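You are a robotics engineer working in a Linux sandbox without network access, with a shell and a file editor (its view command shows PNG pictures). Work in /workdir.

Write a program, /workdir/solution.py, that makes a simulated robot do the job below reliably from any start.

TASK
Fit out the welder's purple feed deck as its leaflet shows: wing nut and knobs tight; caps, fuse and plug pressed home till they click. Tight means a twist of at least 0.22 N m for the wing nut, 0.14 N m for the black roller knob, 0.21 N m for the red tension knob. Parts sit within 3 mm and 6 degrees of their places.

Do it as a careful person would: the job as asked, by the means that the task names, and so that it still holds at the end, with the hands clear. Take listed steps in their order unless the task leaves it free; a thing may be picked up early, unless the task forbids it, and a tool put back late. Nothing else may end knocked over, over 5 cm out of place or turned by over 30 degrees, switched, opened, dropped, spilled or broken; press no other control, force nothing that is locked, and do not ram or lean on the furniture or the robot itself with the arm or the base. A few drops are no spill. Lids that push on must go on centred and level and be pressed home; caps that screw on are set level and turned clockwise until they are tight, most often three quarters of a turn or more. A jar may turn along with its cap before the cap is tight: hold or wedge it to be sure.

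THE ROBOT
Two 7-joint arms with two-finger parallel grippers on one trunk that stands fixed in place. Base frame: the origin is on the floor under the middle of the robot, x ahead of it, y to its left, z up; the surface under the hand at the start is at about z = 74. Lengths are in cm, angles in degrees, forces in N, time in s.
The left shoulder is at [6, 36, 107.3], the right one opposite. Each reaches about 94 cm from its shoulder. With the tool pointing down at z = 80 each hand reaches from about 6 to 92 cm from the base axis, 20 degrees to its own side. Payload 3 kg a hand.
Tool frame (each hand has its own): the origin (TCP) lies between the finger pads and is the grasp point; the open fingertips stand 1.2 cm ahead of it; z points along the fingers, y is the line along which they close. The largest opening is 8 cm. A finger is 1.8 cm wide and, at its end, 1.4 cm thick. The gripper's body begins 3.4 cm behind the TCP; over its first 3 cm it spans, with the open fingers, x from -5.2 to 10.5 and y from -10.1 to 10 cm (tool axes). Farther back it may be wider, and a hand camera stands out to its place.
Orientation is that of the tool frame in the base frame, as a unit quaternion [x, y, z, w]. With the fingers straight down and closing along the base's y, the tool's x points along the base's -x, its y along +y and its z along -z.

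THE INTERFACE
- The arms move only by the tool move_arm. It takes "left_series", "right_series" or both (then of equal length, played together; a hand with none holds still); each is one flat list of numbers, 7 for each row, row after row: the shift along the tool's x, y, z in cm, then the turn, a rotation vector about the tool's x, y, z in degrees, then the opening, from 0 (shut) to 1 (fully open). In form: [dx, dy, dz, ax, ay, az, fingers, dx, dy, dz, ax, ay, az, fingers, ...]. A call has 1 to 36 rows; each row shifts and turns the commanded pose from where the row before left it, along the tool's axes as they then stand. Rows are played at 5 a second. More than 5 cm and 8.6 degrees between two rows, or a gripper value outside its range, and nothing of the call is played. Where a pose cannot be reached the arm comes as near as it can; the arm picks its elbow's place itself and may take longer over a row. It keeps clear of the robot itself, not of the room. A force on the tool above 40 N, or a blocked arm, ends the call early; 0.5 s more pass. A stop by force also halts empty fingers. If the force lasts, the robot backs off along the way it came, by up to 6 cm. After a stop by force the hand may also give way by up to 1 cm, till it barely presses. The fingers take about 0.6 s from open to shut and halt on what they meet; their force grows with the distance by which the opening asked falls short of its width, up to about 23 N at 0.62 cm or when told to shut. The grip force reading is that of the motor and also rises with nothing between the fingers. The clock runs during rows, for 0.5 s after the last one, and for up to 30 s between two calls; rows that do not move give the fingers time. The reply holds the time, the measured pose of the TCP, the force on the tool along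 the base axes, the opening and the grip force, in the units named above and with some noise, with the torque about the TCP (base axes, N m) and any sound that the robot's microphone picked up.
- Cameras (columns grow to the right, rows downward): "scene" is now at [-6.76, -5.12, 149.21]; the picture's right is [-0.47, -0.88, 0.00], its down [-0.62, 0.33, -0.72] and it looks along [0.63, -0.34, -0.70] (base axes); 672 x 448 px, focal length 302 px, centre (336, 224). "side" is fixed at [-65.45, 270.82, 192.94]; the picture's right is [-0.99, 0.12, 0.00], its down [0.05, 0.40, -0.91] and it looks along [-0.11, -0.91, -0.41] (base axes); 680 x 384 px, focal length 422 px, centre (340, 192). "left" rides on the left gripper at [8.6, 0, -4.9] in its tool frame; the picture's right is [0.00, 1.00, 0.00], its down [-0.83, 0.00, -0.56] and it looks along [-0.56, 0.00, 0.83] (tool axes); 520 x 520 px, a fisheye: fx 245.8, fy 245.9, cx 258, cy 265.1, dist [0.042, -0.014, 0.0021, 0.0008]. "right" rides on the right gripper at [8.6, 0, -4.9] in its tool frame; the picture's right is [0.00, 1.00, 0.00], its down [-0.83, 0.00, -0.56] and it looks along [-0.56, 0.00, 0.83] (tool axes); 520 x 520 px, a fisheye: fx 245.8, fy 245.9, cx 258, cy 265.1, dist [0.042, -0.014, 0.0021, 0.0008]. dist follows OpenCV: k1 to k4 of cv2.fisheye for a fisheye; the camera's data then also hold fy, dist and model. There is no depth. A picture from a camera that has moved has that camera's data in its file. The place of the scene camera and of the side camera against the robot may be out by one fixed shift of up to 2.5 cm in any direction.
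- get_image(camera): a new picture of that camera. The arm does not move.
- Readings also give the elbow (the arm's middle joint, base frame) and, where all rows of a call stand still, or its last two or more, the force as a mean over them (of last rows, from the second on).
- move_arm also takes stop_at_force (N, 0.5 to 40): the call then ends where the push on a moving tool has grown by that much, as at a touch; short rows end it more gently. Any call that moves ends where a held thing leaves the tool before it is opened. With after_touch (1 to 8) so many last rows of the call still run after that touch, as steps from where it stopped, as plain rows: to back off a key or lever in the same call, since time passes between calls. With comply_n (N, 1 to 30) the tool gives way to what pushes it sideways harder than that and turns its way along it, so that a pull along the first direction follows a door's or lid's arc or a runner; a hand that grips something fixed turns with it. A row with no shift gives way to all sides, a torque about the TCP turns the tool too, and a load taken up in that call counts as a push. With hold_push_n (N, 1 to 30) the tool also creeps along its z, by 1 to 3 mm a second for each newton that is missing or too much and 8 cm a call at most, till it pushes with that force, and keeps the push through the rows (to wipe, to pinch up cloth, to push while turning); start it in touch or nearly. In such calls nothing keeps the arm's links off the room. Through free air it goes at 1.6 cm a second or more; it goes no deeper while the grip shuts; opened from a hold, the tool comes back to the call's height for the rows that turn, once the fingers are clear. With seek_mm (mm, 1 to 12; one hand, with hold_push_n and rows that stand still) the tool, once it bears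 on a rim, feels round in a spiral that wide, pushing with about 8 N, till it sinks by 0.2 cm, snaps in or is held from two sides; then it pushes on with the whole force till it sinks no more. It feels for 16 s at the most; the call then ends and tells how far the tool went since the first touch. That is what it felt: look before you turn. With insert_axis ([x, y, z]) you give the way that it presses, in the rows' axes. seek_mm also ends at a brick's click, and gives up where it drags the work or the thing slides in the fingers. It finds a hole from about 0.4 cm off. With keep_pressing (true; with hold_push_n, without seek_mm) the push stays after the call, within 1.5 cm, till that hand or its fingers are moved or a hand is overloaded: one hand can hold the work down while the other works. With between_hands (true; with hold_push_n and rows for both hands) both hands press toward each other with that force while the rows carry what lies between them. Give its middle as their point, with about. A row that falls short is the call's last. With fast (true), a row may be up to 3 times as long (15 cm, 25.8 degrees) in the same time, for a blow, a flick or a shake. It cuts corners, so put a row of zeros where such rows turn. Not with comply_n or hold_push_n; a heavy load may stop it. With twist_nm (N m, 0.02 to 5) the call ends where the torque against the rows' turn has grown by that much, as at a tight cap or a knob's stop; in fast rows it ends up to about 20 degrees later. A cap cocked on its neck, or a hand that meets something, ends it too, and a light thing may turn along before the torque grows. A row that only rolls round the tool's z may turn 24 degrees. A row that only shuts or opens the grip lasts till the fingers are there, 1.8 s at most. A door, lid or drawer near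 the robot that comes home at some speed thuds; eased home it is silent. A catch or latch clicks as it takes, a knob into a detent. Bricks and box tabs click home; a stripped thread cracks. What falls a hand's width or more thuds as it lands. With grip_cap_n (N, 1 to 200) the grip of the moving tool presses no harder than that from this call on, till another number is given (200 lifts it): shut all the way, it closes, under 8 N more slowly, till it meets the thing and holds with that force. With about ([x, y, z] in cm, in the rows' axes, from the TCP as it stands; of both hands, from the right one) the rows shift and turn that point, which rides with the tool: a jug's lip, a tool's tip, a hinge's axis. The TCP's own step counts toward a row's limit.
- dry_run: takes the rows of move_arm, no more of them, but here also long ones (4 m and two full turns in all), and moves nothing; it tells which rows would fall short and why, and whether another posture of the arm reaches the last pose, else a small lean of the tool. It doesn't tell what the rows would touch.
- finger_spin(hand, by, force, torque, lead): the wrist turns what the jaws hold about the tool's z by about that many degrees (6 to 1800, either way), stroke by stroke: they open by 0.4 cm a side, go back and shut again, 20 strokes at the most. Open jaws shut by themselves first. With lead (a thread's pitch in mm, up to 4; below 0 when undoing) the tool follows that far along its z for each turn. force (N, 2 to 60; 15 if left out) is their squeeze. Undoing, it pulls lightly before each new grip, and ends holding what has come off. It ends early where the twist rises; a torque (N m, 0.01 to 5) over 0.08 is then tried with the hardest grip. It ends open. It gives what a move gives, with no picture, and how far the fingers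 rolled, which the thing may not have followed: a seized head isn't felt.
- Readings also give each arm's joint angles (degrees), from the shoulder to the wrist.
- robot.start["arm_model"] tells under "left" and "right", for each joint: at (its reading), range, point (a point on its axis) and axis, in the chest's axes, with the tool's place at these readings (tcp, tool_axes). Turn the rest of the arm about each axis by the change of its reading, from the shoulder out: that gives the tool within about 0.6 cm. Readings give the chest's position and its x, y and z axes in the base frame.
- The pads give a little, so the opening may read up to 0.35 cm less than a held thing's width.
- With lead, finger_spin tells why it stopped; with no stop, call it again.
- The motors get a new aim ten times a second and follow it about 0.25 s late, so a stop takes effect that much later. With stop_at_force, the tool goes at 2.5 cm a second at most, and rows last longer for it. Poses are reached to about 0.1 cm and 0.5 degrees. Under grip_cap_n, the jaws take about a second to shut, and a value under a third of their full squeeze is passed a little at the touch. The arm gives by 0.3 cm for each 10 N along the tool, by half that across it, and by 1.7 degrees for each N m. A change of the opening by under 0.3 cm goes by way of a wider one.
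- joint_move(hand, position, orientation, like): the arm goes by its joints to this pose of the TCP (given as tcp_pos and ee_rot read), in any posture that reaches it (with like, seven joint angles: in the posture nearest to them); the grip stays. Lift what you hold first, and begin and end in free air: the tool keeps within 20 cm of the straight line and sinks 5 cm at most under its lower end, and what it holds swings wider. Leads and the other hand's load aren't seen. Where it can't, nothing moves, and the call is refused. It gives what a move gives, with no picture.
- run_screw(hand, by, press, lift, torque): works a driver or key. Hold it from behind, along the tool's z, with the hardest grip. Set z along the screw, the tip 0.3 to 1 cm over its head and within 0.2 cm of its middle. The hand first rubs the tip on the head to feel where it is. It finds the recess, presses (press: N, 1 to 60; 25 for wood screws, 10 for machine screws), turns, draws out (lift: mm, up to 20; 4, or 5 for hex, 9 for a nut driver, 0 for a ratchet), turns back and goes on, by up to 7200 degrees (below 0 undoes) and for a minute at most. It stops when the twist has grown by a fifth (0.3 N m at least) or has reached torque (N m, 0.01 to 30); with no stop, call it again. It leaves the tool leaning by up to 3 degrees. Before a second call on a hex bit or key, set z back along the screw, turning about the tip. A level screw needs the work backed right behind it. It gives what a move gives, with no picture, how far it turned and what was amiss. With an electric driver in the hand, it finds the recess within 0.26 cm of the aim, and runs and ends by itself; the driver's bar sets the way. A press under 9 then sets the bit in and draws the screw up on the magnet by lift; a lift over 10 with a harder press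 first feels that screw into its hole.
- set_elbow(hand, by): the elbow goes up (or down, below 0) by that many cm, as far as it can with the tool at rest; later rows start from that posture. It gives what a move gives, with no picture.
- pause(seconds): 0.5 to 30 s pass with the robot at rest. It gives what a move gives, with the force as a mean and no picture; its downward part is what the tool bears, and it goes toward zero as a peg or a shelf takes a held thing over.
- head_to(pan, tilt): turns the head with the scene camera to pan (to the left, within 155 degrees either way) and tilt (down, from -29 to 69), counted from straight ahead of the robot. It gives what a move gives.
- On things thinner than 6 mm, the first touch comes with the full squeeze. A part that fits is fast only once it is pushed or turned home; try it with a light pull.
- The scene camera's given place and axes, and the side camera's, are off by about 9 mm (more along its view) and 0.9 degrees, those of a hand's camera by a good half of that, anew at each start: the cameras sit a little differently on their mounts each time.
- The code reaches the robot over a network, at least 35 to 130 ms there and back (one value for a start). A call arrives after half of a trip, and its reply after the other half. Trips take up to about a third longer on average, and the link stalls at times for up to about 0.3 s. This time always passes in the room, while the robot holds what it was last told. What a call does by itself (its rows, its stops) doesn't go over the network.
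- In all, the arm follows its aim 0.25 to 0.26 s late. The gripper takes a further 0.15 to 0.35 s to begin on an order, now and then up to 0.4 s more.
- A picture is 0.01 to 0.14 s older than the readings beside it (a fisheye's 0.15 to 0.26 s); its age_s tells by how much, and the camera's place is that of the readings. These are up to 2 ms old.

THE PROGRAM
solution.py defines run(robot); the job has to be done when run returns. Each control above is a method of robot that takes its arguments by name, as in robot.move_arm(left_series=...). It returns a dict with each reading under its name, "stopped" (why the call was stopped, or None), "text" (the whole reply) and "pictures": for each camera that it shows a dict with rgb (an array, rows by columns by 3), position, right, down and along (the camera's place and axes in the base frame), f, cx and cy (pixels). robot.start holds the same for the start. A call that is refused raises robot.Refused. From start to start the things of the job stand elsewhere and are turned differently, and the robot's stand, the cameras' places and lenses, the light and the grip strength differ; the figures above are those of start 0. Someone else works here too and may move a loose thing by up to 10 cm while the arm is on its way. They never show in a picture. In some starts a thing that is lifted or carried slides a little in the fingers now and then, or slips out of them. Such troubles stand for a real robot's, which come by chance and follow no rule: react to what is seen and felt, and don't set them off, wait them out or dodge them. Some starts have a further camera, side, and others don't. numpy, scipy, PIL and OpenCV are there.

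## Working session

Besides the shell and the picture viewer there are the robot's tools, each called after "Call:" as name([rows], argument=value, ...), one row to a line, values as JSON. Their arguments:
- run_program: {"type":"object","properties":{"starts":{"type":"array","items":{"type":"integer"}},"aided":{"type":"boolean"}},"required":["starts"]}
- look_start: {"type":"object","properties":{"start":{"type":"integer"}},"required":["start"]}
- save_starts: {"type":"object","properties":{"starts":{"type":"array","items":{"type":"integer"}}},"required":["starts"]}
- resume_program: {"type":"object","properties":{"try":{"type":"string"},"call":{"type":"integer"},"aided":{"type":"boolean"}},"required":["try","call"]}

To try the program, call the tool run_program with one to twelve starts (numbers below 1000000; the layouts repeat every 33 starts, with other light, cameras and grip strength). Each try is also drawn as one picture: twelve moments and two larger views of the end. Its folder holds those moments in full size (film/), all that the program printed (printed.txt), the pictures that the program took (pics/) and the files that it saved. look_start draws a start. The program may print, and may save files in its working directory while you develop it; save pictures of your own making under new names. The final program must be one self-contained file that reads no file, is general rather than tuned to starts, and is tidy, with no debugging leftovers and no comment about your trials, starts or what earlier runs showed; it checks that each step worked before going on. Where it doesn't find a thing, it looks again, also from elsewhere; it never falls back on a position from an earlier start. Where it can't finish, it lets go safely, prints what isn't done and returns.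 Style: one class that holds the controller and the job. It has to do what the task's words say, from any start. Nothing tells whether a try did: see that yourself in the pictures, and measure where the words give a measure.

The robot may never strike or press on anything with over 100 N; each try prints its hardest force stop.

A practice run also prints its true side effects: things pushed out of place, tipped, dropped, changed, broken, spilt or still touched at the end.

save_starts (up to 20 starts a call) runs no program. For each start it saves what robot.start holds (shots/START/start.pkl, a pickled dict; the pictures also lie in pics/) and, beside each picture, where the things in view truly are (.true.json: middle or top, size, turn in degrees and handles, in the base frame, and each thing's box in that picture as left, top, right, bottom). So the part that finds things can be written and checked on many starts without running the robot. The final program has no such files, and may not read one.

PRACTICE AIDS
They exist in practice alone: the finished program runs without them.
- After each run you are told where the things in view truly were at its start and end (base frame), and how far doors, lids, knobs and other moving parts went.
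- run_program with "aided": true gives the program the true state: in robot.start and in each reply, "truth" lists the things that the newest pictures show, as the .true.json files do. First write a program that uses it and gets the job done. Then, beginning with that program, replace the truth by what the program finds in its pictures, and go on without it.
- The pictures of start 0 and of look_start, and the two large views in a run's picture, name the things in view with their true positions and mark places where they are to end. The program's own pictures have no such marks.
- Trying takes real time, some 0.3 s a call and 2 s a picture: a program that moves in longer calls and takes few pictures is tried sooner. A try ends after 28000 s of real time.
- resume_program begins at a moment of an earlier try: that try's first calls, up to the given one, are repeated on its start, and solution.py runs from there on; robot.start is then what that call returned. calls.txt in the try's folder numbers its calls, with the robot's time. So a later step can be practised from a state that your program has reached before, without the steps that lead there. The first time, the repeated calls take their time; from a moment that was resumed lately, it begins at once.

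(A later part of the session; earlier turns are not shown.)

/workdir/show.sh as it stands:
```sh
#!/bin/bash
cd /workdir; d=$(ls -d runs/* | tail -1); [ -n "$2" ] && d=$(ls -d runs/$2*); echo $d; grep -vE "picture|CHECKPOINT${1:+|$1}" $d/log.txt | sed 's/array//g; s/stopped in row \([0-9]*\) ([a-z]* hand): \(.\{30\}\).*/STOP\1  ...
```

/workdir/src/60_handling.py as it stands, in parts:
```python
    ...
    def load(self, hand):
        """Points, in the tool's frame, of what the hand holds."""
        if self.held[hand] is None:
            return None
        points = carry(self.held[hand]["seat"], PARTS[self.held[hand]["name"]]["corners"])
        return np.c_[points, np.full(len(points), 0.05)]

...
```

```bash
cd /workdir && grep -vE "picture|CHECKPOINT|withdraw|refit|hold |TAKE" runs/026_start13/log.txt | sed 's/array//g; s/stopped in row \([0-9]*\) ([a-z]* hand): \(.\{30\}\).*/STOP\1 \2/; s/  */ /g' | cut -c1-170 | awk '/^\[[0-9]*\] [0-9.]* [0-9.]* T/ {n++; if (n%25!=0) next} {print}' | head -150; grep -iE "click|thud|crack" runs/026_start13/replies.txt | cut -c1-250
```

```text
[76] 134.6 shut [-0.04 -0. -0. ] | at [-7.13 29.35 2.82] yaw 15.06 F [ 0.2 0.15 -0.06] T [ 0.01 0.01 -0.02] w 3.77 42.60 None 
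[80] 141.3 seating 2.30 14.98
[82] 142.1 deck seen off [-0.01 0.02] -0.00 0.90
[87] 146.8 over [-0. 0.02 6.71] | at [-0. 8.06 14.01] yaw 15.06 F [0.2 0.5 0.3] T [ 0. -0.02 0. ] w 3.77 42.90 None 
[88] 148.9 down True height 5.99 of 6.35 | at [-0.03 8.06 13.29] yaw 15.06 F [-0.5 -0.2 0.3] T [-0.04 0.02 -0.02] w 3.77 43.00 STOP8 the force on the tool changed 
[89] 154.7 pushed True height 3.02 | at [-0.05 8.09 10.32] yaw 15.04 F [-5.9 -1.8 2. ] T [-0.05 0.06 -0.03] w 3.77 42.70 STOP26 the force on the tool changed 
[93] 159.0 true (([0.47, 8.17, 5.79]), -90.0, 0)
[105] 202.2 shut [-0.03 0. -0.04] | at [-0.35 25.45 9.16] yaw -89.92 F [0.33 0.02 1.27] T [0. 0.13 0.03] w 4.38 43.40 None 
[109] 212.1 seating 3.90 -0.02
[111] 213.0 deck seen off [ 0.04 -0.01] 0.08 0.84
[120] 221.4 over [ 0.1 -0.03 6.36] | at [ 0.6 11.98 14.66] yaw -0.65 F [ 0.2 -0.2 -5.3] T [0.18 0. 0. ] w 4.38 43.20 None 
[121] 224.3 down True height 5.24 of 5.95 | at [ 0.57 11.91 13.56] yaw -0.16 F [ 0.7 0.6 -5.7] T [ 0.19 -0.01 0.03] w 4.38 42.80 STOP11 the force on the tool changed 
[122] 227.3 pushed False height 3.67 | at [ 0.64 11.92 11.99] yaw -0.16 F [ 0.5 0.8 -5.1] T [0.16 0.01 0.02] w 4.38 42.70 None 
[141] 249.7 true (([0.47, 8.27, 6.19]), 2.0, 0)
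[150] 270.7 shut [-0. -0. -0.04] | at [-6.61 21.85 2.25] yaw 55.79 F [-0.05 0.06 0.06] T [-0.04 0.01 -0.01] w 3.48 42.70 None 
[154] 276.8 seating 0.50 14.98
[156] 277.6 deck seen off [-0.02 0. ] -0.03 0.88
[160] 281.3 over [0.01 0. 1.85] | at [ 0.49 8.19 13.39] yaw 15.29 F [ 0.5 0.3 -0.4] T [0.03 0.02 0.04] w 3.48 42.80 None 
[161] 282.7 down True height 1.58 of 1.55 | at [ 0.47 8.12 13.12] yaw 15.17 F [0. 0.4 1.1] T [ 0. -0.03 0. ] w 3.48 43.20 STOP4 the force on the tool changed 
[162] 285.3 pushed False height 0.27 | at [ 0.53 8.19 11.81] yaw 15.17 F [ 0.5 -0.3 -0.1] T [ 0. -0.02 0.03] w 3.48 43.00 None 
[166] 289.7 true (([ 0.47, 8.17, 10.59]), -135.0, 0)
[177] 305.4 shut [0.02 0. 0.04] | at [ 7.54 20.81 1.39] yaw 12.29 F [-0.03 -0.24 -0.08] T [ 0.04 0.03 -0.04] w 2.30 42.70 None 
[181] 311.2 seating 0.00 14.98
[183] 312.0 deck seen off [-0.02 0.01] 0.01 0.89
[192] 319.6 over [-0.07 -0.01 1.52] | at [ 0.47 8.24 13.91] yaw 14.95 F [ 0.4 -0.8 -0.3] T [-0.04 -0.02 0.04] w 2.30 42.40 None 
[193] 323.0 down True height 0.02 of 1.15 | at [ 0.52 8.21 12.41] yaw 14.95 F [-0.2 -0.2 0.4] T [ 0. -0.04 -0.03] w 2.30 43.20 STOP14 the force on the tool changed 
[197] 327.0 true (([ 0.47, 8.17, 10.99]), -45.0, 0)
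[205] 339.2 shut [ 0.05 -0. -0.03] | at [14.06 20.66 1.51] yaw -26.96 F [-0.16 -0.09 0.07] T [-0.01 0.02 -0.01] w 2.06 43.10 None 
[209] 347.1 seating 0.00 104.98
[211] 347.8 deck seen off [-0.04 -0.01] 0.03 0.87
[217] 353.1 over [-0.01 0. 1.11] | at [ 0.49 8.23 15.03] yaw 104.79 F [-0.2 0.9 -1. ] T [0.01 0.01 0.03] w 2.06 43.10 None 
[218] 354.7 down True height 0.86 of 0.75 | at [ 0.43 8.33 14.78] yaw 105.27 F [0.1 0.4 1.4] T [0.02 0.01 0.03] w 1.58 42.60 STOP5 the force on the tool passed i
[219] 359.9 stroke 0 180.16 | at [ 0.52 8.09 14.71] yaw -74.89 F [-0.9 -4.9 2.5] T [ 0.01 0.04 -0.04] w 1.59 43.00 None 
[224] 375.6 stroke 1 180.00 | at [ 0.55 7.92 14.35] yaw -74.73 F [ 4.1 -10.8 5.3] T [-0.17 0.08 0.01] w 1.95 43.10 None 
[229] 386.9 stroke 2 24.77 | at [ 0.61 9.04 14.17] yaw 80.51 F [ 0.8 -0.6 -0.2] T [ 0. -0.01 0.03] w 1.97 43.20 STOP3 the torque grew by the amount 
[254] 416.3 484.93 T 0.11 F [ 14.75 -19.39 0.01] z 14.15 None None
[283] 456.8 584.93 T 0.04 F [ 3.79 -0.15 -0.37] z 14.13 None None
[308] 486.5 684.93 T 0.01 F [ 2.02 -3.02 0.06] z 14.12 None None
[337] 527.2 784.93 T 0.00 F [ 4.17 -0.75 -0.07] z 14.25 None None
[362] 556.6 884.93 T 0.06 F [ 2.54 -2.91 0.75] z 14.21 None None
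[391] 595.5 984.93 T 0.04 F [3.47 0.39 0.44] z 14.20 None None
[420] 635.9 1084.93 T 0.00 F [ 0.17 0.09 -0.07] z 14.19 None None
[445] 666.8 1181.96 T 0.04 F [-1.62 -2.73 3.18] z 14.32 None None
[474] 706.5 1281.96 T -0.01 F [-0.21 0.56 2.28] z 14.28 None None
[499] 736.0 1381.96 T -0.01 F [ 2.71 -0.38 0.1 ] z 14.26 None None
[528] 775.7 1481.96 T -0.01 F [-0.02 0.55 0.04] z 14.27 None None
[553] 805.2 1581.96 T 0.05 F [-1.3 -3.27 1.14] z 14.23 None None
[582] 844.9 1681.96 T -0.01 F [ 3.05 -0.07 -0.37] z 14.22 None None
[611] 885.6 1781.96 T 0.01 F [-0.03 0.11 0.02] z 14.21 None None
[636] 915.8 1881.96 T 0.03 F [ 1.47 -2.04 0.13] z 14.19 None None
[665] 956.3 1981.96 T -0.08 F [0.47 0.42 0.42] z 14.24 None None
[690] 986.5 2081.96 T 0.22 F [ 0.54 -0.28 0.26] z 14.21 None None
[697] 994.8 true (([ 0.37, 8.27, 12.39]), 165.0, 0)
[706] 1008.6 shut [ 0.03 -0. -0.03] | at [-12.36 -18.81 1.3 ] yaw 6.42 F [-0.1 -0.17 -0.02] T [ 0. -0.02 0.03] w 2.86 42.80 None 
[710] 1013.9 seating 0.00 29.98
[712] 1014.6 deck seen off [-0.03 0.05] 0.13 0.85
[721] 1022.5 over [-0.02 0.01 1.41] | at [-1.16 -7.49 8.73] yaw 29.80 F [-0.1 -0.1 -0.4] T [ 0.01 -0.01 0.02] w 2.86 42.80 None 
[722] 1024.0 down True height 1.13 of 1.05 | at [-1.25 -7.54 8.45] yaw 29.80 F [ 0.1 0.7 -0.3] T [ 0.03 -0.03 -0.01] w 2.86 42.70 STOP5 the force on the tool changed 
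[723] 1026.8 pushed False height -0.00 | at [-1.18 -7.42 7.32] yaw 29.80 F [-1.7 0. 3.9] T [0.03 0.07 0.02] w 2.86 43.10 None 
[727] 1031.4 true (([-1.23, -7.43, 5.99]), -179.0, 0)
[736] 1043.7 shut [-0.03 0. 0.01] | at [-18.01 -5.68 1.66] yaw 6.07 F [-0.23 -0.04 0.51] T [ 0.06 -0.02 -0.03] w 2.54 42.80 None 
[740] 1050.5 seating 0.00 104.98
[742] 1051.3 deck seen off [-0.04 0.07] 0.04 0.80
[751] 1059.0 over [0.06 0.06 0.95] | at [-1.24 -7.61 9.81] yaw 104.86 F [0.5 0.4 0.3] T [ 0.01 -0.02 -0.01] w 2.54 42.90 None 
[752] 1060.4 down True height 0.63 of 0.60 | at [-1.21 -7.6 9.49] yaw 104.79 F [-0.1 0.6 0.8] T [ 0.01 0.01 -0.01] w 2.45 43.30 STOP4 the force on the tool changed 
[753] 1064.8 stroke 0 179.59 | at [-1.27 -7.27 9.42] yaw -74.79 F [-4.3 5.5 2.7] T [-0.06 0.05 -0.04] w 2.45 43.20 None 
[758] 1075.8 stroke 1 29.17 | at [-1.38 -7.95 9.3 ] yaw 75.62 F [-0.9 -1.3 0.1] T [ 0.01 -0.05 0.02] w 2.46 42.70 STOP3 the torque grew by the amount 
[780] 1101.7 296.76 T 0.07 F [-9.95 11.97 1.62] z 9.28 None None
[809] 1140.9 396.76 T -0.01 F [-4.45 -1.06 3.53] z 9.33 None None
[834] 1170.6 496.76 T 0.00 F [-4.39 5.31 0.74] z 9.29 None None
[863] 1209.3 596.76 T 0.02 F [-7.67 0.28 4.19] z 9.31 None None
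[888] 1238.7 696.76 T 0.03 F [-4.35 3.82 0. ] z 9.27 None None
[917] 1277.9 796.76 T -0.01 F [-6.05 2.97 2.14] z 9.29 None None
[946] 1317.0 896.76 T -0.02 F [-0.39 -0.14 -0.06] z 9.28 None None
[971] 1346.4 996.76 T 0.03 F [-5.27 3.92 1.19] z 9.23 None None
[1000] 1385.0 1096.76 T 0.01 F [-3.31 1.5 0.71] z 9.27 None None
[1025] 1414.7 1196.76 T -0.02 F [-4.31 4.9 0.8 ] z 9.24 None None
[1054] 1454.5 1296.76 T 0.03 F [-3.21 2.89 0.26] z 9.28 None None
[1079] 1484.0 1396.76 T 0.05 F [-1.46 4.83 -0.88] z 9.28 None None
[1108] 1524.3 1496.76 T 0.03 F [-8.55 -0.33 3.2 ] z 9.27 None None
[1137] 1563.2 1596.76 T 0.00 F [-0.26 0.64 -0.24] z 9.28 None None
[1162] 1592.8 1696.76 T 0.02 F [-5.47 2.89 0.88] z 9.27 None None
[1191] 1632.2 1796.76 T 0.03 F [-3.98 -2.83 1.61] z 9.26 None None
[1216] 1662.2 1896.76 T 0.00 F [-6.01 3.23 1.28] z 9.22 None None
[1245] 1701.1 1996.76 T 0.00 F [-3.9 0.12 0.78] z 9.31 None None
[1270] 1731.0 2096.76 T -0.01 F [-1.92 4.66 -0.01] z 9.29 None None
[1299] 1770.4 2196.76 T 0.26 F [-3.18 2.48 0.03] z 9.26 None None
[1328] 1809.6 2296.76 T 0.28 F [ 0.33 -0.02 -0.16] z 9.22 None None
[1353] 1839.1 2396.76 T 0.38 F [-0.31 3.28 -0.49] z 9.36 None None
[1382] 1878.6 2496.76 T 0.03 F [-3.88 -1.1 1.3 ] z 9.30 None None
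[1407] 1908.1 2596.76 T 0.36 F [ 0.46 2.7 -0.31] z 9.34 None None
[1436] 1946.7 2696.76 T 0.17 F [-2.67 0.3 0.63] z 9.29 None None
[1461] 1976.1 2796.76 T 0.19 F [ 2.66 -0.12 0.14] z 9.32 None None
[1475] 1996.6 true (([-1.23, -7.53, 7.19]), -154.0, 0)
[1485] 2012.9 shut [-0. 0. 0.04] | at [-13.01 -0.22 3.22] yaw -41.22 F [-0.08 -0.03 0. ] T [ 0. 0.02 -0.01] w 1.23 42.50 None 
[1489] 2020.8 seating 0.00 89.98
[1491] 2021.5 deck seen off [-0.01 0. ] 0.06 0.81
[1500] 2029.2 over [0.03 0.1 1.53] | at [ 0.22 -4.07 8.77] yaw 90.00 F [-0.3 0. -0.9] T [ 0.01 -0.01 0.02] w 1.23 43.40 None 
[1501] 2031.0 down True height 1.06 of 1.20 | at [ 0.29 -4.09 8.3 ] yaw 90.00 F [0.7 0.4 1. ] T [ 0. 0.02 -0.01] w 1.23 43.20 STOP6 the force on the tool changed 
[1502] 2033.5 pushed False height -0.05 | at [ 0.31 -4.13 7.19] yaw 90.00 F [-1.1 -1. 3.8] T [ 0.04 0.01 -0.01] w 1.23 43.20 None 
[1506] 2038.1 true (([ 0.27, -3.53, 3.99]), 90.0, 0)
[1513] 2050.3 shut [-0.02 -0. -0.11] | at [ 13.31 -19.52 3.08] yaw 62.93 F [0.06 0.15 0.1 ] T [0. 0.01 0. ] w 1.24 43.00 None 
[1517] 2055.3 seating 0.00 89.98
[1519] 2056.1 deck seen off [0.01 0.05] 0.03 0.80
[1528] 2063.7 over [-0.06 0.02 1.56] | at [ 0.32 -10.86 8.53] yaw 91.13 F [ 0. -0.6 -0.7] T [ 0. 0.04 -0.02] w 1.24 42.70 None 
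[1529] 2065.9 down True height 0.66 of 1.20 | at [ 0.29 -10.94 7.63] yaw 91.13 F [ 0.2 -2.6 -1.2] T [-0.07 0. -0.04] w 1.24 43.40 STOP8 the force on the tool changed 
[1530] 2067.9 pushed False height 0.14 | at [ 0.32 -10.93 7.11] yaw 91.13 F [-2.6 -3.1 4.4] T [-0.06 0.09 -0.04] w 1.24 43.00 None 
[1534] 2072.3 true (([ 0.28, -11.33, 3.99]), -89.0, 0)
[1534] 2072.3 skip pressure arm
[1543] 2089.6 shut [ 0.03 0. -0.02] | at [ 15.26 -25.94 2.68] yaw 51.59 F [-0.03 0.16 0.14] T [ 0.01 -0.01 0. ] w 1.12 43.40 None 
[1547] 2095.5 seating 0.10 89.98
[1549] 2096.2 deck seen off [0.01 0.01] 0.09 0.77
[1558] 2103.8 over [-0.02 -0.04 1.75] | at [-6.46 -3.75 8.35] yaw 90.49 F [-0.2 -0.6 0. ] T [ 0. -0.02 0. ] w 1.11 43.40 None 
[1559] 2105.7 down True height 1.16 of 1.40 | at [-6.42 -3.69 7.76] yaw 90.49 F [ 0.3 0.4 -0.8] T [ 0.04 0. -0.01] w 1.11 43.00 STOP6 the force on the tool changed 
[1560] 2108.1 pushed True height 0.56 | at [-6.43 -3.72 7.16] yaw 90.49 F [ 0.3 -0.2 0.5] T [ 0.07 0.02 -0.01] w 1.11 43.00 STOP9 the force on the tool changed 
[1566] 2118.7 press 0.50 [ 0. -0.05 0.17] None None
[1567] 2119.9 press 0.50 [0.07 2.06 2.32] None None
[1568] 2121.1 press 0.49 [-0.47 0.01 4.59] None None
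[1569] 2122.3 press 0.49 [-0.4 0.3 5.19] None None
[1570] 2123.4 press 0.48 [-0.97 -0.16 7.23] None None
[1571] 2124.6 press 0.42 [-1.38 1.17 8.49] None None
[1572] 2125.8 press 0.28 [-0.42 -0.43 8.44] None None
[1573] 2127.0 press 0.16 [-1.41 -0.21 7.87] None None
[1574] 2128.2 press 0.03 [-1.24 0.01 8.05] None None
[1575] 2129.3 press -0.01 [-1.79 -0.04 8.55] None None
[1576] 2130.5 press -0.02 [-0.64 -0.78 9.77] None None
[1577] 2131.7 press -0.02 [-0.37 -0.49 10.1 ] None None
[1578] 2132.9 press -0.02 [-0.43 1.01 12.04] None None
[1579] 2134.0 press -0.02 [ 0.04 1.34 11.76] None None
[1582] 2136.4 true (([-6.43, -3.83, 3.99]), -90.0, 0)
[1591] 2155.3 shut [ 0.02 0. -0.01] | at [-22.61 -21.73 3.08] yaw -56.62 F [ 0.16 -0.03 0.06] T [-0.04 -0.01 0.01] w 1.32 43.00 None 
[1595] 2163.0 seating 0.00 89.98
[1597] 2163.8 deck seen off [0.04 0.04] 0.01 0.81
[1606] 2171.5 over [-0.03 -0.03 1.67] | at [ -6.37 -10.41 8.86] yaw 90.16 F [ 0.3 0.4 -0.3] T [0.02 0.02 0. ] w 1.32 43.10 None 
[1607] 2173.1 down True height 1.20 of 1.30 | at [ -6.38 -10.4 8.39] yaw 90.16 F [-0.2 0.8 -0.2] T [ 0. 0. -0.03] w 1.32 42.70 STOP5 the force on the tool changed 
[1608] 2175.3 pushed True height 0.61 | at [ -6.4 -10.37 7.8 ] yaw 90.16 F [1. 0. 0.1] T [-0.01 -0.01 0. ] w 1.32 43.10 STOP8 the force on the tool changed 
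[1615] 2191.8 press 0.69 [-0.76 -0.36 2.58] None None
[1616] 2193.0 press 0.69 [-0.38 -0.02 2.55] None None
[1617] 2194.1 press 0.69 [ 0.7 -0.74 4.66] None None
[1618] 2195.3 press 0.68 [ 0.18 -1.05 6.59] None None
[1619] 2196.5 press 0.68 [-0.73 -0.96 9.16] None None
[1620] 2197.7 press 0.61 [-2.44 1.34 10.31] None None
[1621] 2198.8 press 0.59 [-1.46 -1.01 11.77] None None
[1622] 2200.0 press 0.57 [-1.55 -1.55 12.51] None None
[1623] 2201.2 press 0.57 [-2.07 -1.36 12.88] None None
[1624] 2202.4 press 0.27 [-0.8 -1.21 10.08] None None
[1625] 2203.5 press 0.22 [-0.11 0.5 9.82] None None
[1626] 2204.7 press 0.18 [-0.76 -1.22 11.31] None None
[1627] 2205.9 press 0.17 [-1.78 -1.57 14.08] None None
[1628] 2207.1 press 0.17 [-3.04 -1.78 16.65] None None
```

```bash
cd /workdir && L=runs/026_start13/log.txt; awk '{n=substr($1,2)+0} n>=672 && n<=694' $L | sed 's/  */ /g' | cut -d' ' -f3-12 | tr '\n' ';' | sed 's/None//g'; echo; echo; awk '{n=substr($1,2)+0} n>=1280 && n<=1470 {printf "%s:%s ", int($3),$5}' $L; echo; sed -n '1500,1512p' runs/026_start13/replies.txt | cut -c1-250; grep -h finger_spin runs/0*/replies.txt | cut -c1-420 | head; tail -3 runs/026_start13/calls.txt | cut -c1-300; ls -la --time-style=full-iso runs/026_start13 | head -8
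```

```text
2009.96 T 0.01 F [-0.39 -0.29 2.55] z 14.23 ;2013.96 T -0.05 F [0.34 0.27 0.28] z 14.23 ;2017.96 T -0.01 F [-0.09 -0.37 -0.14] z 14.23 ;2021.96 T -0.04 F [2.91 0.01 0.13] z 14.23 ;2025.96 T -0.01 F [-0.34 0.04 0.06] z 14.23 ;2029.96 T 0.00 F [-0.34 -0.61 -0.24] z 14.23 ;2033.96 T 0.01 F [-0.29 -0.18 -0.15] z 14.23 ;2037.96 T -0.02 F [-0.1 -0.39 -0.15] z 14.23 ;2041.96 T 0.01 F [ 0.39 0.16 -0.08] z 14.23;2045.96 T 0.02 F [-0.37 0.4 -0.28] z 14.23 ;2049.96 T 0.05 F [-1.8 -2.47 0.13] z 14.22 ;2053.96 T 0.03 F [-1.79 -2.7 0.04] z 14.21 ;2057.96 T 0.07 F [-1.41 -2.56 0.03] z 14.21 ;2061.96 T 0.04 F [-1.58 -2.57 0.04] z 14.21 ;2065.96 T 0.05 F [ 0.03 -0.23 -0.54] z 14.21;2069.96 T 0.11 F [ 0.03 -0.36 -0.18] z 14.21;2073.96 T 0.18 F [ 1.46 -2.32 -0.13] z 14.21;2077.96 T 0.19 F [ 2.97 0.05 -0.19] z 14.21;2081.96 T 0.22 F [ 0.54 -0.28 0.26] z 14.21;2085.96 T 0.15 F [-1.42 -2.56 -0.12] z 14.22 ;2089.96 T 0.25 F [ 1.4 -3.55 -0.21] z 14.22;2093.96 T 0.36 F [-1.89 -3.37 0.43] z 14.22 ;

2120:-0.02 2124:0.05 2128:0.04 2132:0.03 2136:0.04 2140:0.06 2144:0.05 2148:0.01 2152:0.00 2156:0.04 2160:0.03 2164:0.13 2168:0.21 2172:0.18 2176:0.20 2180:0.16 2184:0.43 2188:0.37 2192:0.34 2196:0.26 2200:0.15 2204:0.02 2208:0.17 2212:0.36 2216:0.49 2220:0.41 2224:0.33 2228:0.22 2232:0.19 2236:0.10 2240:0.32 2244:0.56 2248:0.41 2252:0.31 2256:0.24 2260:0.13 2264:0.11 2268:0.19 2272:0.42 2276:0.48 2280:0.32 2284:0.26 2288:0.17 2292:0.05 2296:0.28 2300:0.56 2304:0.39 2308:0.33 2312:0.19 2316:0.12 2320:0.04 2324:0.22 2328:0.31 2332:0.51 2336:0.41 2340:0.24 2344:0.14 2348:0.14 2352:0.07 2356:0.28 2360:0.55 2364:0.44 2368:0.37 2372:0.26 2376:0.15 2380:0.05 2384:0.21 2388:0.33 2392:0.44 2396:0.38 2400:0.32 2404:0.19 2408:0.15 2412:0.09 2416:0.29 2420:0.50 2424:0.39 2428:0.33 2432:0.24 2436:0.23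 2440:0.01 2444:0.19 2448:0.35 2452:0.48 2456:0.40 2460:0.32 2464:0.16 2468:0.12 2472:0.31 2476:0.53 2480:0.50 2484:0.36 2488:0.24 2492:0.20 2496:0.03 2500:0.21 2504:0.39 2508:0.43 2512:0.34 2516:0.28 2520:0.22 2524:0.18 2528:0.12 2532:0.32 2536:0.50 2540:0.42 2544:0.33 2548:0.25 2552:0.22 2556:0.03 2560:0.15 2564:0.49 2568:0.52 2572:0.39 2576:0.32 2580:0.21 2584:0.18 2588:0.15 2592:0.29 2596:0.36 2600:0.42 2604:0.29 2608:0.26 2612:0.21 2616:0.07 2620:0.20 2624:0.48 2628:0.46 2632:0.38 2636:0.29 2640:0.17 2644:0.10 2648:0.34 2652:0.55 2656:0.45 2660:0.36 2664:0.30 2668:0.11 2672:0.02 2676:0.23 2680:0.46 2684:0.47 2688:0.35 2692:0.28 2696:0.17 2700:0.12 2704:0.09 2708:0.23 2712:0.52 2716:0.43 2720:0.41 2724:0.29 2728:0.20 2732:0.04 2736:0.19 2740:0.40 2744:0.44 2748:0.40 2752:0.27 2756:0.26 2760:0.12 2764:0.10 2768:0.34 2772:0.49 2776:0.43 2780:0.35 2784:0.27 2788:0.12 2792:0.03 2796:0.19 2800:0.38 2804:0.44 2808:0.35 2812:0.27 2816:0.16 2820:0.14 
[1565] move_arm {'right_series': 18, 'stop_at_force': 3.0} right joints allow a turn about the tool's z of: [230.0, -180.0] stops so far: 2, the hardest at 40 N stopped in row 14 (right hand): the force on the tool changed by as much as was asked; th
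[1566] move_arm {'right_series': 3} right joints allow a turn about the tool's z of: [230.0, -180.0] stops so far: 2, the hardest at 40 N
[1567] move_arm {'right_series': 3} right joints allow a turn about the tool's z of: [230.0, -180.0] stops so far: 2, the hardest at 40 N
[1568] move_arm {'right_series': 3} right joints allow a turn about the tool's z of: [230.0, -180.0] stops so far: 2, the hardest at 40 N
[1569] move_arm {'right_series': 3} right joints allow a turn about the tool's z of: [230.0, -180.0] stops so far: 2, the hardest at 40 N
[1570] move_arm {'right_series': 3} right joints allow a turn about the tool's z of: [230.0, -180.0] stops so far: 2, the hardest at 40 N
[1571] move_arm {'right_series': 3} right joints allow a turn about the tool's z of: [230.0, -180.0] stops so far: 2, the hardest at 40 N
[1572] move_arm {'right_series': 3} right joints allow a turn about the tool's z of: [230.0, -180.0] stops so far: 2, the hardest at 40 N
[1573] move_arm {'right_series': 3} right joints allow a turn about the tool's z of: [230.0, -180.0] stops so far: 2, the hardest at 40 N
[1574] move_arm {'right_series': 3} right joints allow a turn about the tool's z of: [230.0, -180.0] heard: snap stops so far: 2, the hardest at 40 N
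[1575] move_arm {'right_series': 3} right joints allow a turn about the tool's z of: [230.0, -180.0] stops so far: 2, the hardest at 40 N
[1576] move_arm {'right_series': 3} right joints allow a turn about the tool's z of: [230.0, -180.0] stops so far: 2, the hardest at 40 N
[1577] move_arm {'right_series': 3} right joints allow a turn about the tool's z of: [230.0, -180.0] stops so far: 2, the hardest at 40 N
1629 2208.6 s move_arm
1630 2209.4 s move_arm
1631 2209.5 s get_image
total 10484
drwxr-xr-x  4 agent agent    4096 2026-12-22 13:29:24.479418927 +0000 .
drwxr-xr-x 45 agent agent    4096 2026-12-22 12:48:16.455529764 +0000 ..
-rw-r--r--  1 agent agent   35717 1970-01-01 00:00:00.000000000 +0000 calls.txt
-rw-r--r--  1 agent agent  403440 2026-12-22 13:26:00.639428082 +0000 ck_black_knob_done.pkl
-rw-r--r--  1 agent agent  390033 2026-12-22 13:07:19.231478443 +0000 ck_black_knob_in.pkl
-rw-r--r--  1 agent agent  403146 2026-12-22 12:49:08.927527407 +0000 ck_brake_washer_done.pkl
-rw-r--r--  1 agent agent  388809 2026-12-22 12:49:06.139527532 +0000 ck_brake_washer_in.pkl
```

```bash
cd /workdir && R=runs/026_start13/replies.txt; grep -E "heard|passed" $R | sed 's/[a-z]* joints allow[^]]*]//g' | cut -c1-330; sed -n '150,158p' $R | sed 's/[a-z]* joints allow[^]]*]//g' | cut -c1-330; grep withdraw runs/026_start13/log.txt | cut -c1-120; grep -h "heard" runs/0*/replies.txt | grep -o "heard: [a-z, ]*" | sort | uniq -c; python3 - <<'E'
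import pickle
n,keep,state,truth=pickle.load(open('/workdir/runs/026_start13/ck_fuse_in.pkl','rb'))
print(state.keys()); print(state['text'])
E
```

```text
[218] move_arm {'right_series': 13, 'stop_at_force': 3.0}  stops so far: 1, the hardest at 40 N stopped in row 5 (right hand): the force on the tool passed its limit at 40 N (the readings are from after the stop); the commanded pose is now the measured one
[435] move_arm {'right_series': 3}  stops so far: 2, the hardest at 40 N stopped in row 2 (right hand): the force on the tool passed its limit at 40 N (the readings are from after the stop); the commanded pose is now the measured one
[1574] move_arm {'right_series': 3}  heard: snap stops so far: 2, the hardest at 40 N
[1624] move_arm {'right_series': 3}  heard: snap stops so far: 2, the hardest at 40 N
[215] move_arm {'right_series': 1} 
[216] move_arm {'right_series': 1} 
[217] move_arm {'right_series': 1} 
[218] move_arm {'right_series': 13, 'stop_at_force': 3.0}  stops so far: 1, the hardest at 40 N stopped in row 5 (right hand): the force on the tool passed its limit at 40 N (the readings are from after the stop); the commanded pose is now the measured one
[219] move_arm {'right_series': 15, 'hold_push_n': 4, 'twist_nm': 0.06}  stops so far: 1, the hardest at 40 N
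[220] move_arm {'right_series': 3}  stops so far: 1, the hardest at 40 N
[221] move_arm {'right_series': 12}  stops so far: 1, the hardest at 40 N
[222] move_arm {'right_series': 12}  stops so far: 1, the hardest at 40 N
[223] move_arm {'right_series': 3}  stops so far: 1, the hardest at 40 N
[124] 230.0 withdraw | at [ 0.61 12.12 11.9 ] yaw -0.16 F [-0.14 -3.09 -6.1 ] T [-0.02  0.05  0.01] w 7.99 0.40 None 
[125] 231.2 withdraw | at [ 0.66 12.37 11.84] yaw -0.16 F [ 0.26 -3.32 -7.2 ] T [-0.03 -0.02  0.04] w 7.99 0.80 None 
[126] 232.4 withdraw | at [ 0.6  12.62 11.79] yaw -0.16 F [-0.27 -4.1  -9.68] T [-0.05 -0.02  0.  ] w 7.99 0.70 None 
[127] 233.6 withdraw | at [ 0.64 12.95 11.75] yaw -0.16 F [-0.11 -4.68 -9.92] T [-0.02 -0.05  0.06] w 7.99 0.30 None 
[128] 234.8 withdraw | at [ 0.57 13.2  11.71] yaw -0.16 F [  0.    -4.67 -10.49] T [-0.07  0.01 -0.02] w 7.99 0.70 None 
[129] 235.9 withdraw | at [ 0.52 13.45 11.7 ] yaw 0.16 F [ -0.21  -5.57 -12.45] T [-0.04  0.11 -0.06] w 7.99 0.10 None 
[130] 237.1 withdraw | at [ 0.55 13.66 11.67] yaw 0.16 F [ -0.62  -5.76 -12.54] T [-0.06  0.01  0.  ] w 7.99 0.50 None 
[131] 238.3 withdraw | at [ 0.51 14.   11.68] yaw 0.16 F [ -0.22  -5.93 -12.41] T [-0.1   0.05 -0.06] w 7.99 0.00 None 
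[132] 239.5 withdraw | at [ 0.68 14.48 12.01] yaw 0.00 F [ 0.   -1.41 -3.92] T [0.03 0.03 0.03] w 7.99 0.00 None 
[133] 240.6 withdraw | at [ 0.62 14.69 11.99] yaw 0.00 F [ 0.04  0.01 -0.03] T [-0.01 -0.03  0.05] w 7.99 0.00 None 
[134] 241.8 withdraw | at [ 0.58 14.97 11.96] yaw 0.00 F [ 0.22 -0.14 -0.13] T [ 0.03 -0.01  0.01] w 7.99 0.00 None 
[135] 243.0 withdraw | at [ 0.65 15.33 11.98] yaw -0.16 F [ 0.05 -0.02  0.36] T [ 0.01 -0.04  0.  ] w 7.99 0.10 None 
[136] 244.2 withdraw | at [ 0.69 15.61 11.97] yaw -0.16 F [-0.52  0.04  0.14] T [ 0.01 -0.01 -0.01] w 7.99 0.10 None 
[137] 245.4 withdraw | at [ 0.66 15.85 11.96] yaw -0.16 F [-0.06  0.09  0.04] T [-0.01  0.    0.03] w 7.99 0.10 None 
[138] 246.6 withdraw | at [ 0.63 16.15 11.98] yaw -0.16 F [0.19 0.36 0.13] T [0.03 0.01 0.  ] w 7.99 0.00 None 
      2 heard: snap stops so far
dict_keys(['stopped', 'text', 'time', 'left_tcp_pos', 'left_ee_rot', 'left_contact_force', 'left_ft_torque', 'left_width', 'left_finger_force', 'left_joint angles', 'left_elbow', 'right_tcp_pos', 'right_ee_rot', 'right_contact_force', 'right_ft_torque', 'right_width', 'right_finger_force', 'right_joint angles', 'right_elbow', "right joints allow a turn about the tool's z of", 'chest position', 'chest axes', 'head pan, tilt', 'stops so far', 'stopped in row 9 (right hand)', 'truth', 'pictures'])
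time: 2108.1
left_tcp_pos: [34.8, 41.9, 107.78]
left_ee_rot: [-0.001, 1.0, 0.0, 0.001]
left_contact_force: [0.3, -0.8, 0.3]
left_ft_torque: [-0.01, 0.02, -0.03]
left_width: 7.99
left_finger_force: 0.1
left_joint angles: [-20.0, -49.0, 7.5, 159.3, 6.1, 69.4, -17.1]
left_elbow: [-11.4, 28.66, 134.2]
right_tcp_pos: [53.3, -19.69, 81.17]
right_ee_rot: [0.71, -0.704, 0.001, -0.002]
right_contact_force: [0.3, -0.2, 0.5]
right_ft_torque: [0.07, 0.02, -0.01]
right_width: 1.11
right_finger_force: 43.0
right_joint angles: [8.2, 20.7, 9.7, 136.8, -8.8, 22.7, -65.2]
right_elbow: [24.42, -32.08, 134.21]
right joints allow a turn about the tool's z of: [230.0, -180.0]
chest position: [-0.0, -0.02, 107.3]
chest axes: [[1.0, 0.0, 0.0], [0.0, 1.0, 0.0], [0.0, 0.0, 1.0]]
head pan, tilt: [-12.1, 48.1]
stops so far: 2, the hardest at 40 N
stopped in row 9 (right hand): the force on the tool changed by as much as was asked; the commanded pose now lies on the row's line, as far along as the tool got
```

View /workdir/runs/026_start13/film.png

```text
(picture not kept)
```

```bash
cd /workdir && grep -h "torque grew" runs/026_start13/replies.txt | cut -c1-400 | head -2; grep -h "SEEK\|sank" runs/024_start13/replies.txt | cut -c1-520 | head -1; grep -hi "left the\|no longer\|slipped\|leaves" runs/01[2-7]*/replies.txt | cut -c1-360 | head -4; ls runs/026_start13/pics | wc -l; ls runs/026_start13/pics | head -8 | tr '\n' ' '
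```

```text
[229] move_arm {'right_series': 15, 'hold_push_n': 4, 'twist_nm': 0.06} right joints allow a turn about the tool's z of: [200.0, -190.0] stops so far: 1, the hardest at 40 N stopped in row 3 (right hand): the torque grew by the amount asked; the commanded pose is now the measured one
[758] move_arm {'right_series': 15, 'hold_push_n': 4, 'twist_nm': 0.06} right joints allow a turn about the tool's z of: [220.0, -190.0] stops so far: 2, the hardest at 40 N stopped in row 3 (right hand): the torque grew by the amount asked; the commanded pose is now the measured one
[158] move_arm {'right_series': 5, 'hold_push_n': 2, 'seek_mm': 2.5, 'insert_axis': [0.0039641626905155825, 0.0005194971267812759, 0.9999920077365113]} right joints allow a turn about the tool's z of: [140.0, -260.0] the right tool went since the first touch: [-0.3, 0.16, -1.38] stops so far: 1, the hardest at 40 N stopped in row 5 (right hand): it sank and bears again, or is held from two sides; the commanded pose is now the measured one
[67] move_arm {'right_series': 13} right joints allow a turn about the tool's z of: [140.0, -220.0] stopped in row 12 (right hand): the held thing left the tool; the commanded pose is now the measured one
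[68] move_arm {'right_series': 4} right joints allow a turn about the tool's z of: [80.0, -290.0] stopped in row 4 (right hand): the held thing left the tool; the commanded pose is now the measured one
[285] move_arm {'right_series': 8} right joints allow a turn about the tool's z of: [150.0, -220.0] stopped in row 1 (right hand): the held thing left the tool; the commanded pose is now the measured one
90
082_left.json 082_left.png 089_right.json 089_right.png 098_right.json 098_right.png 103_right.json 103_right.png 
```

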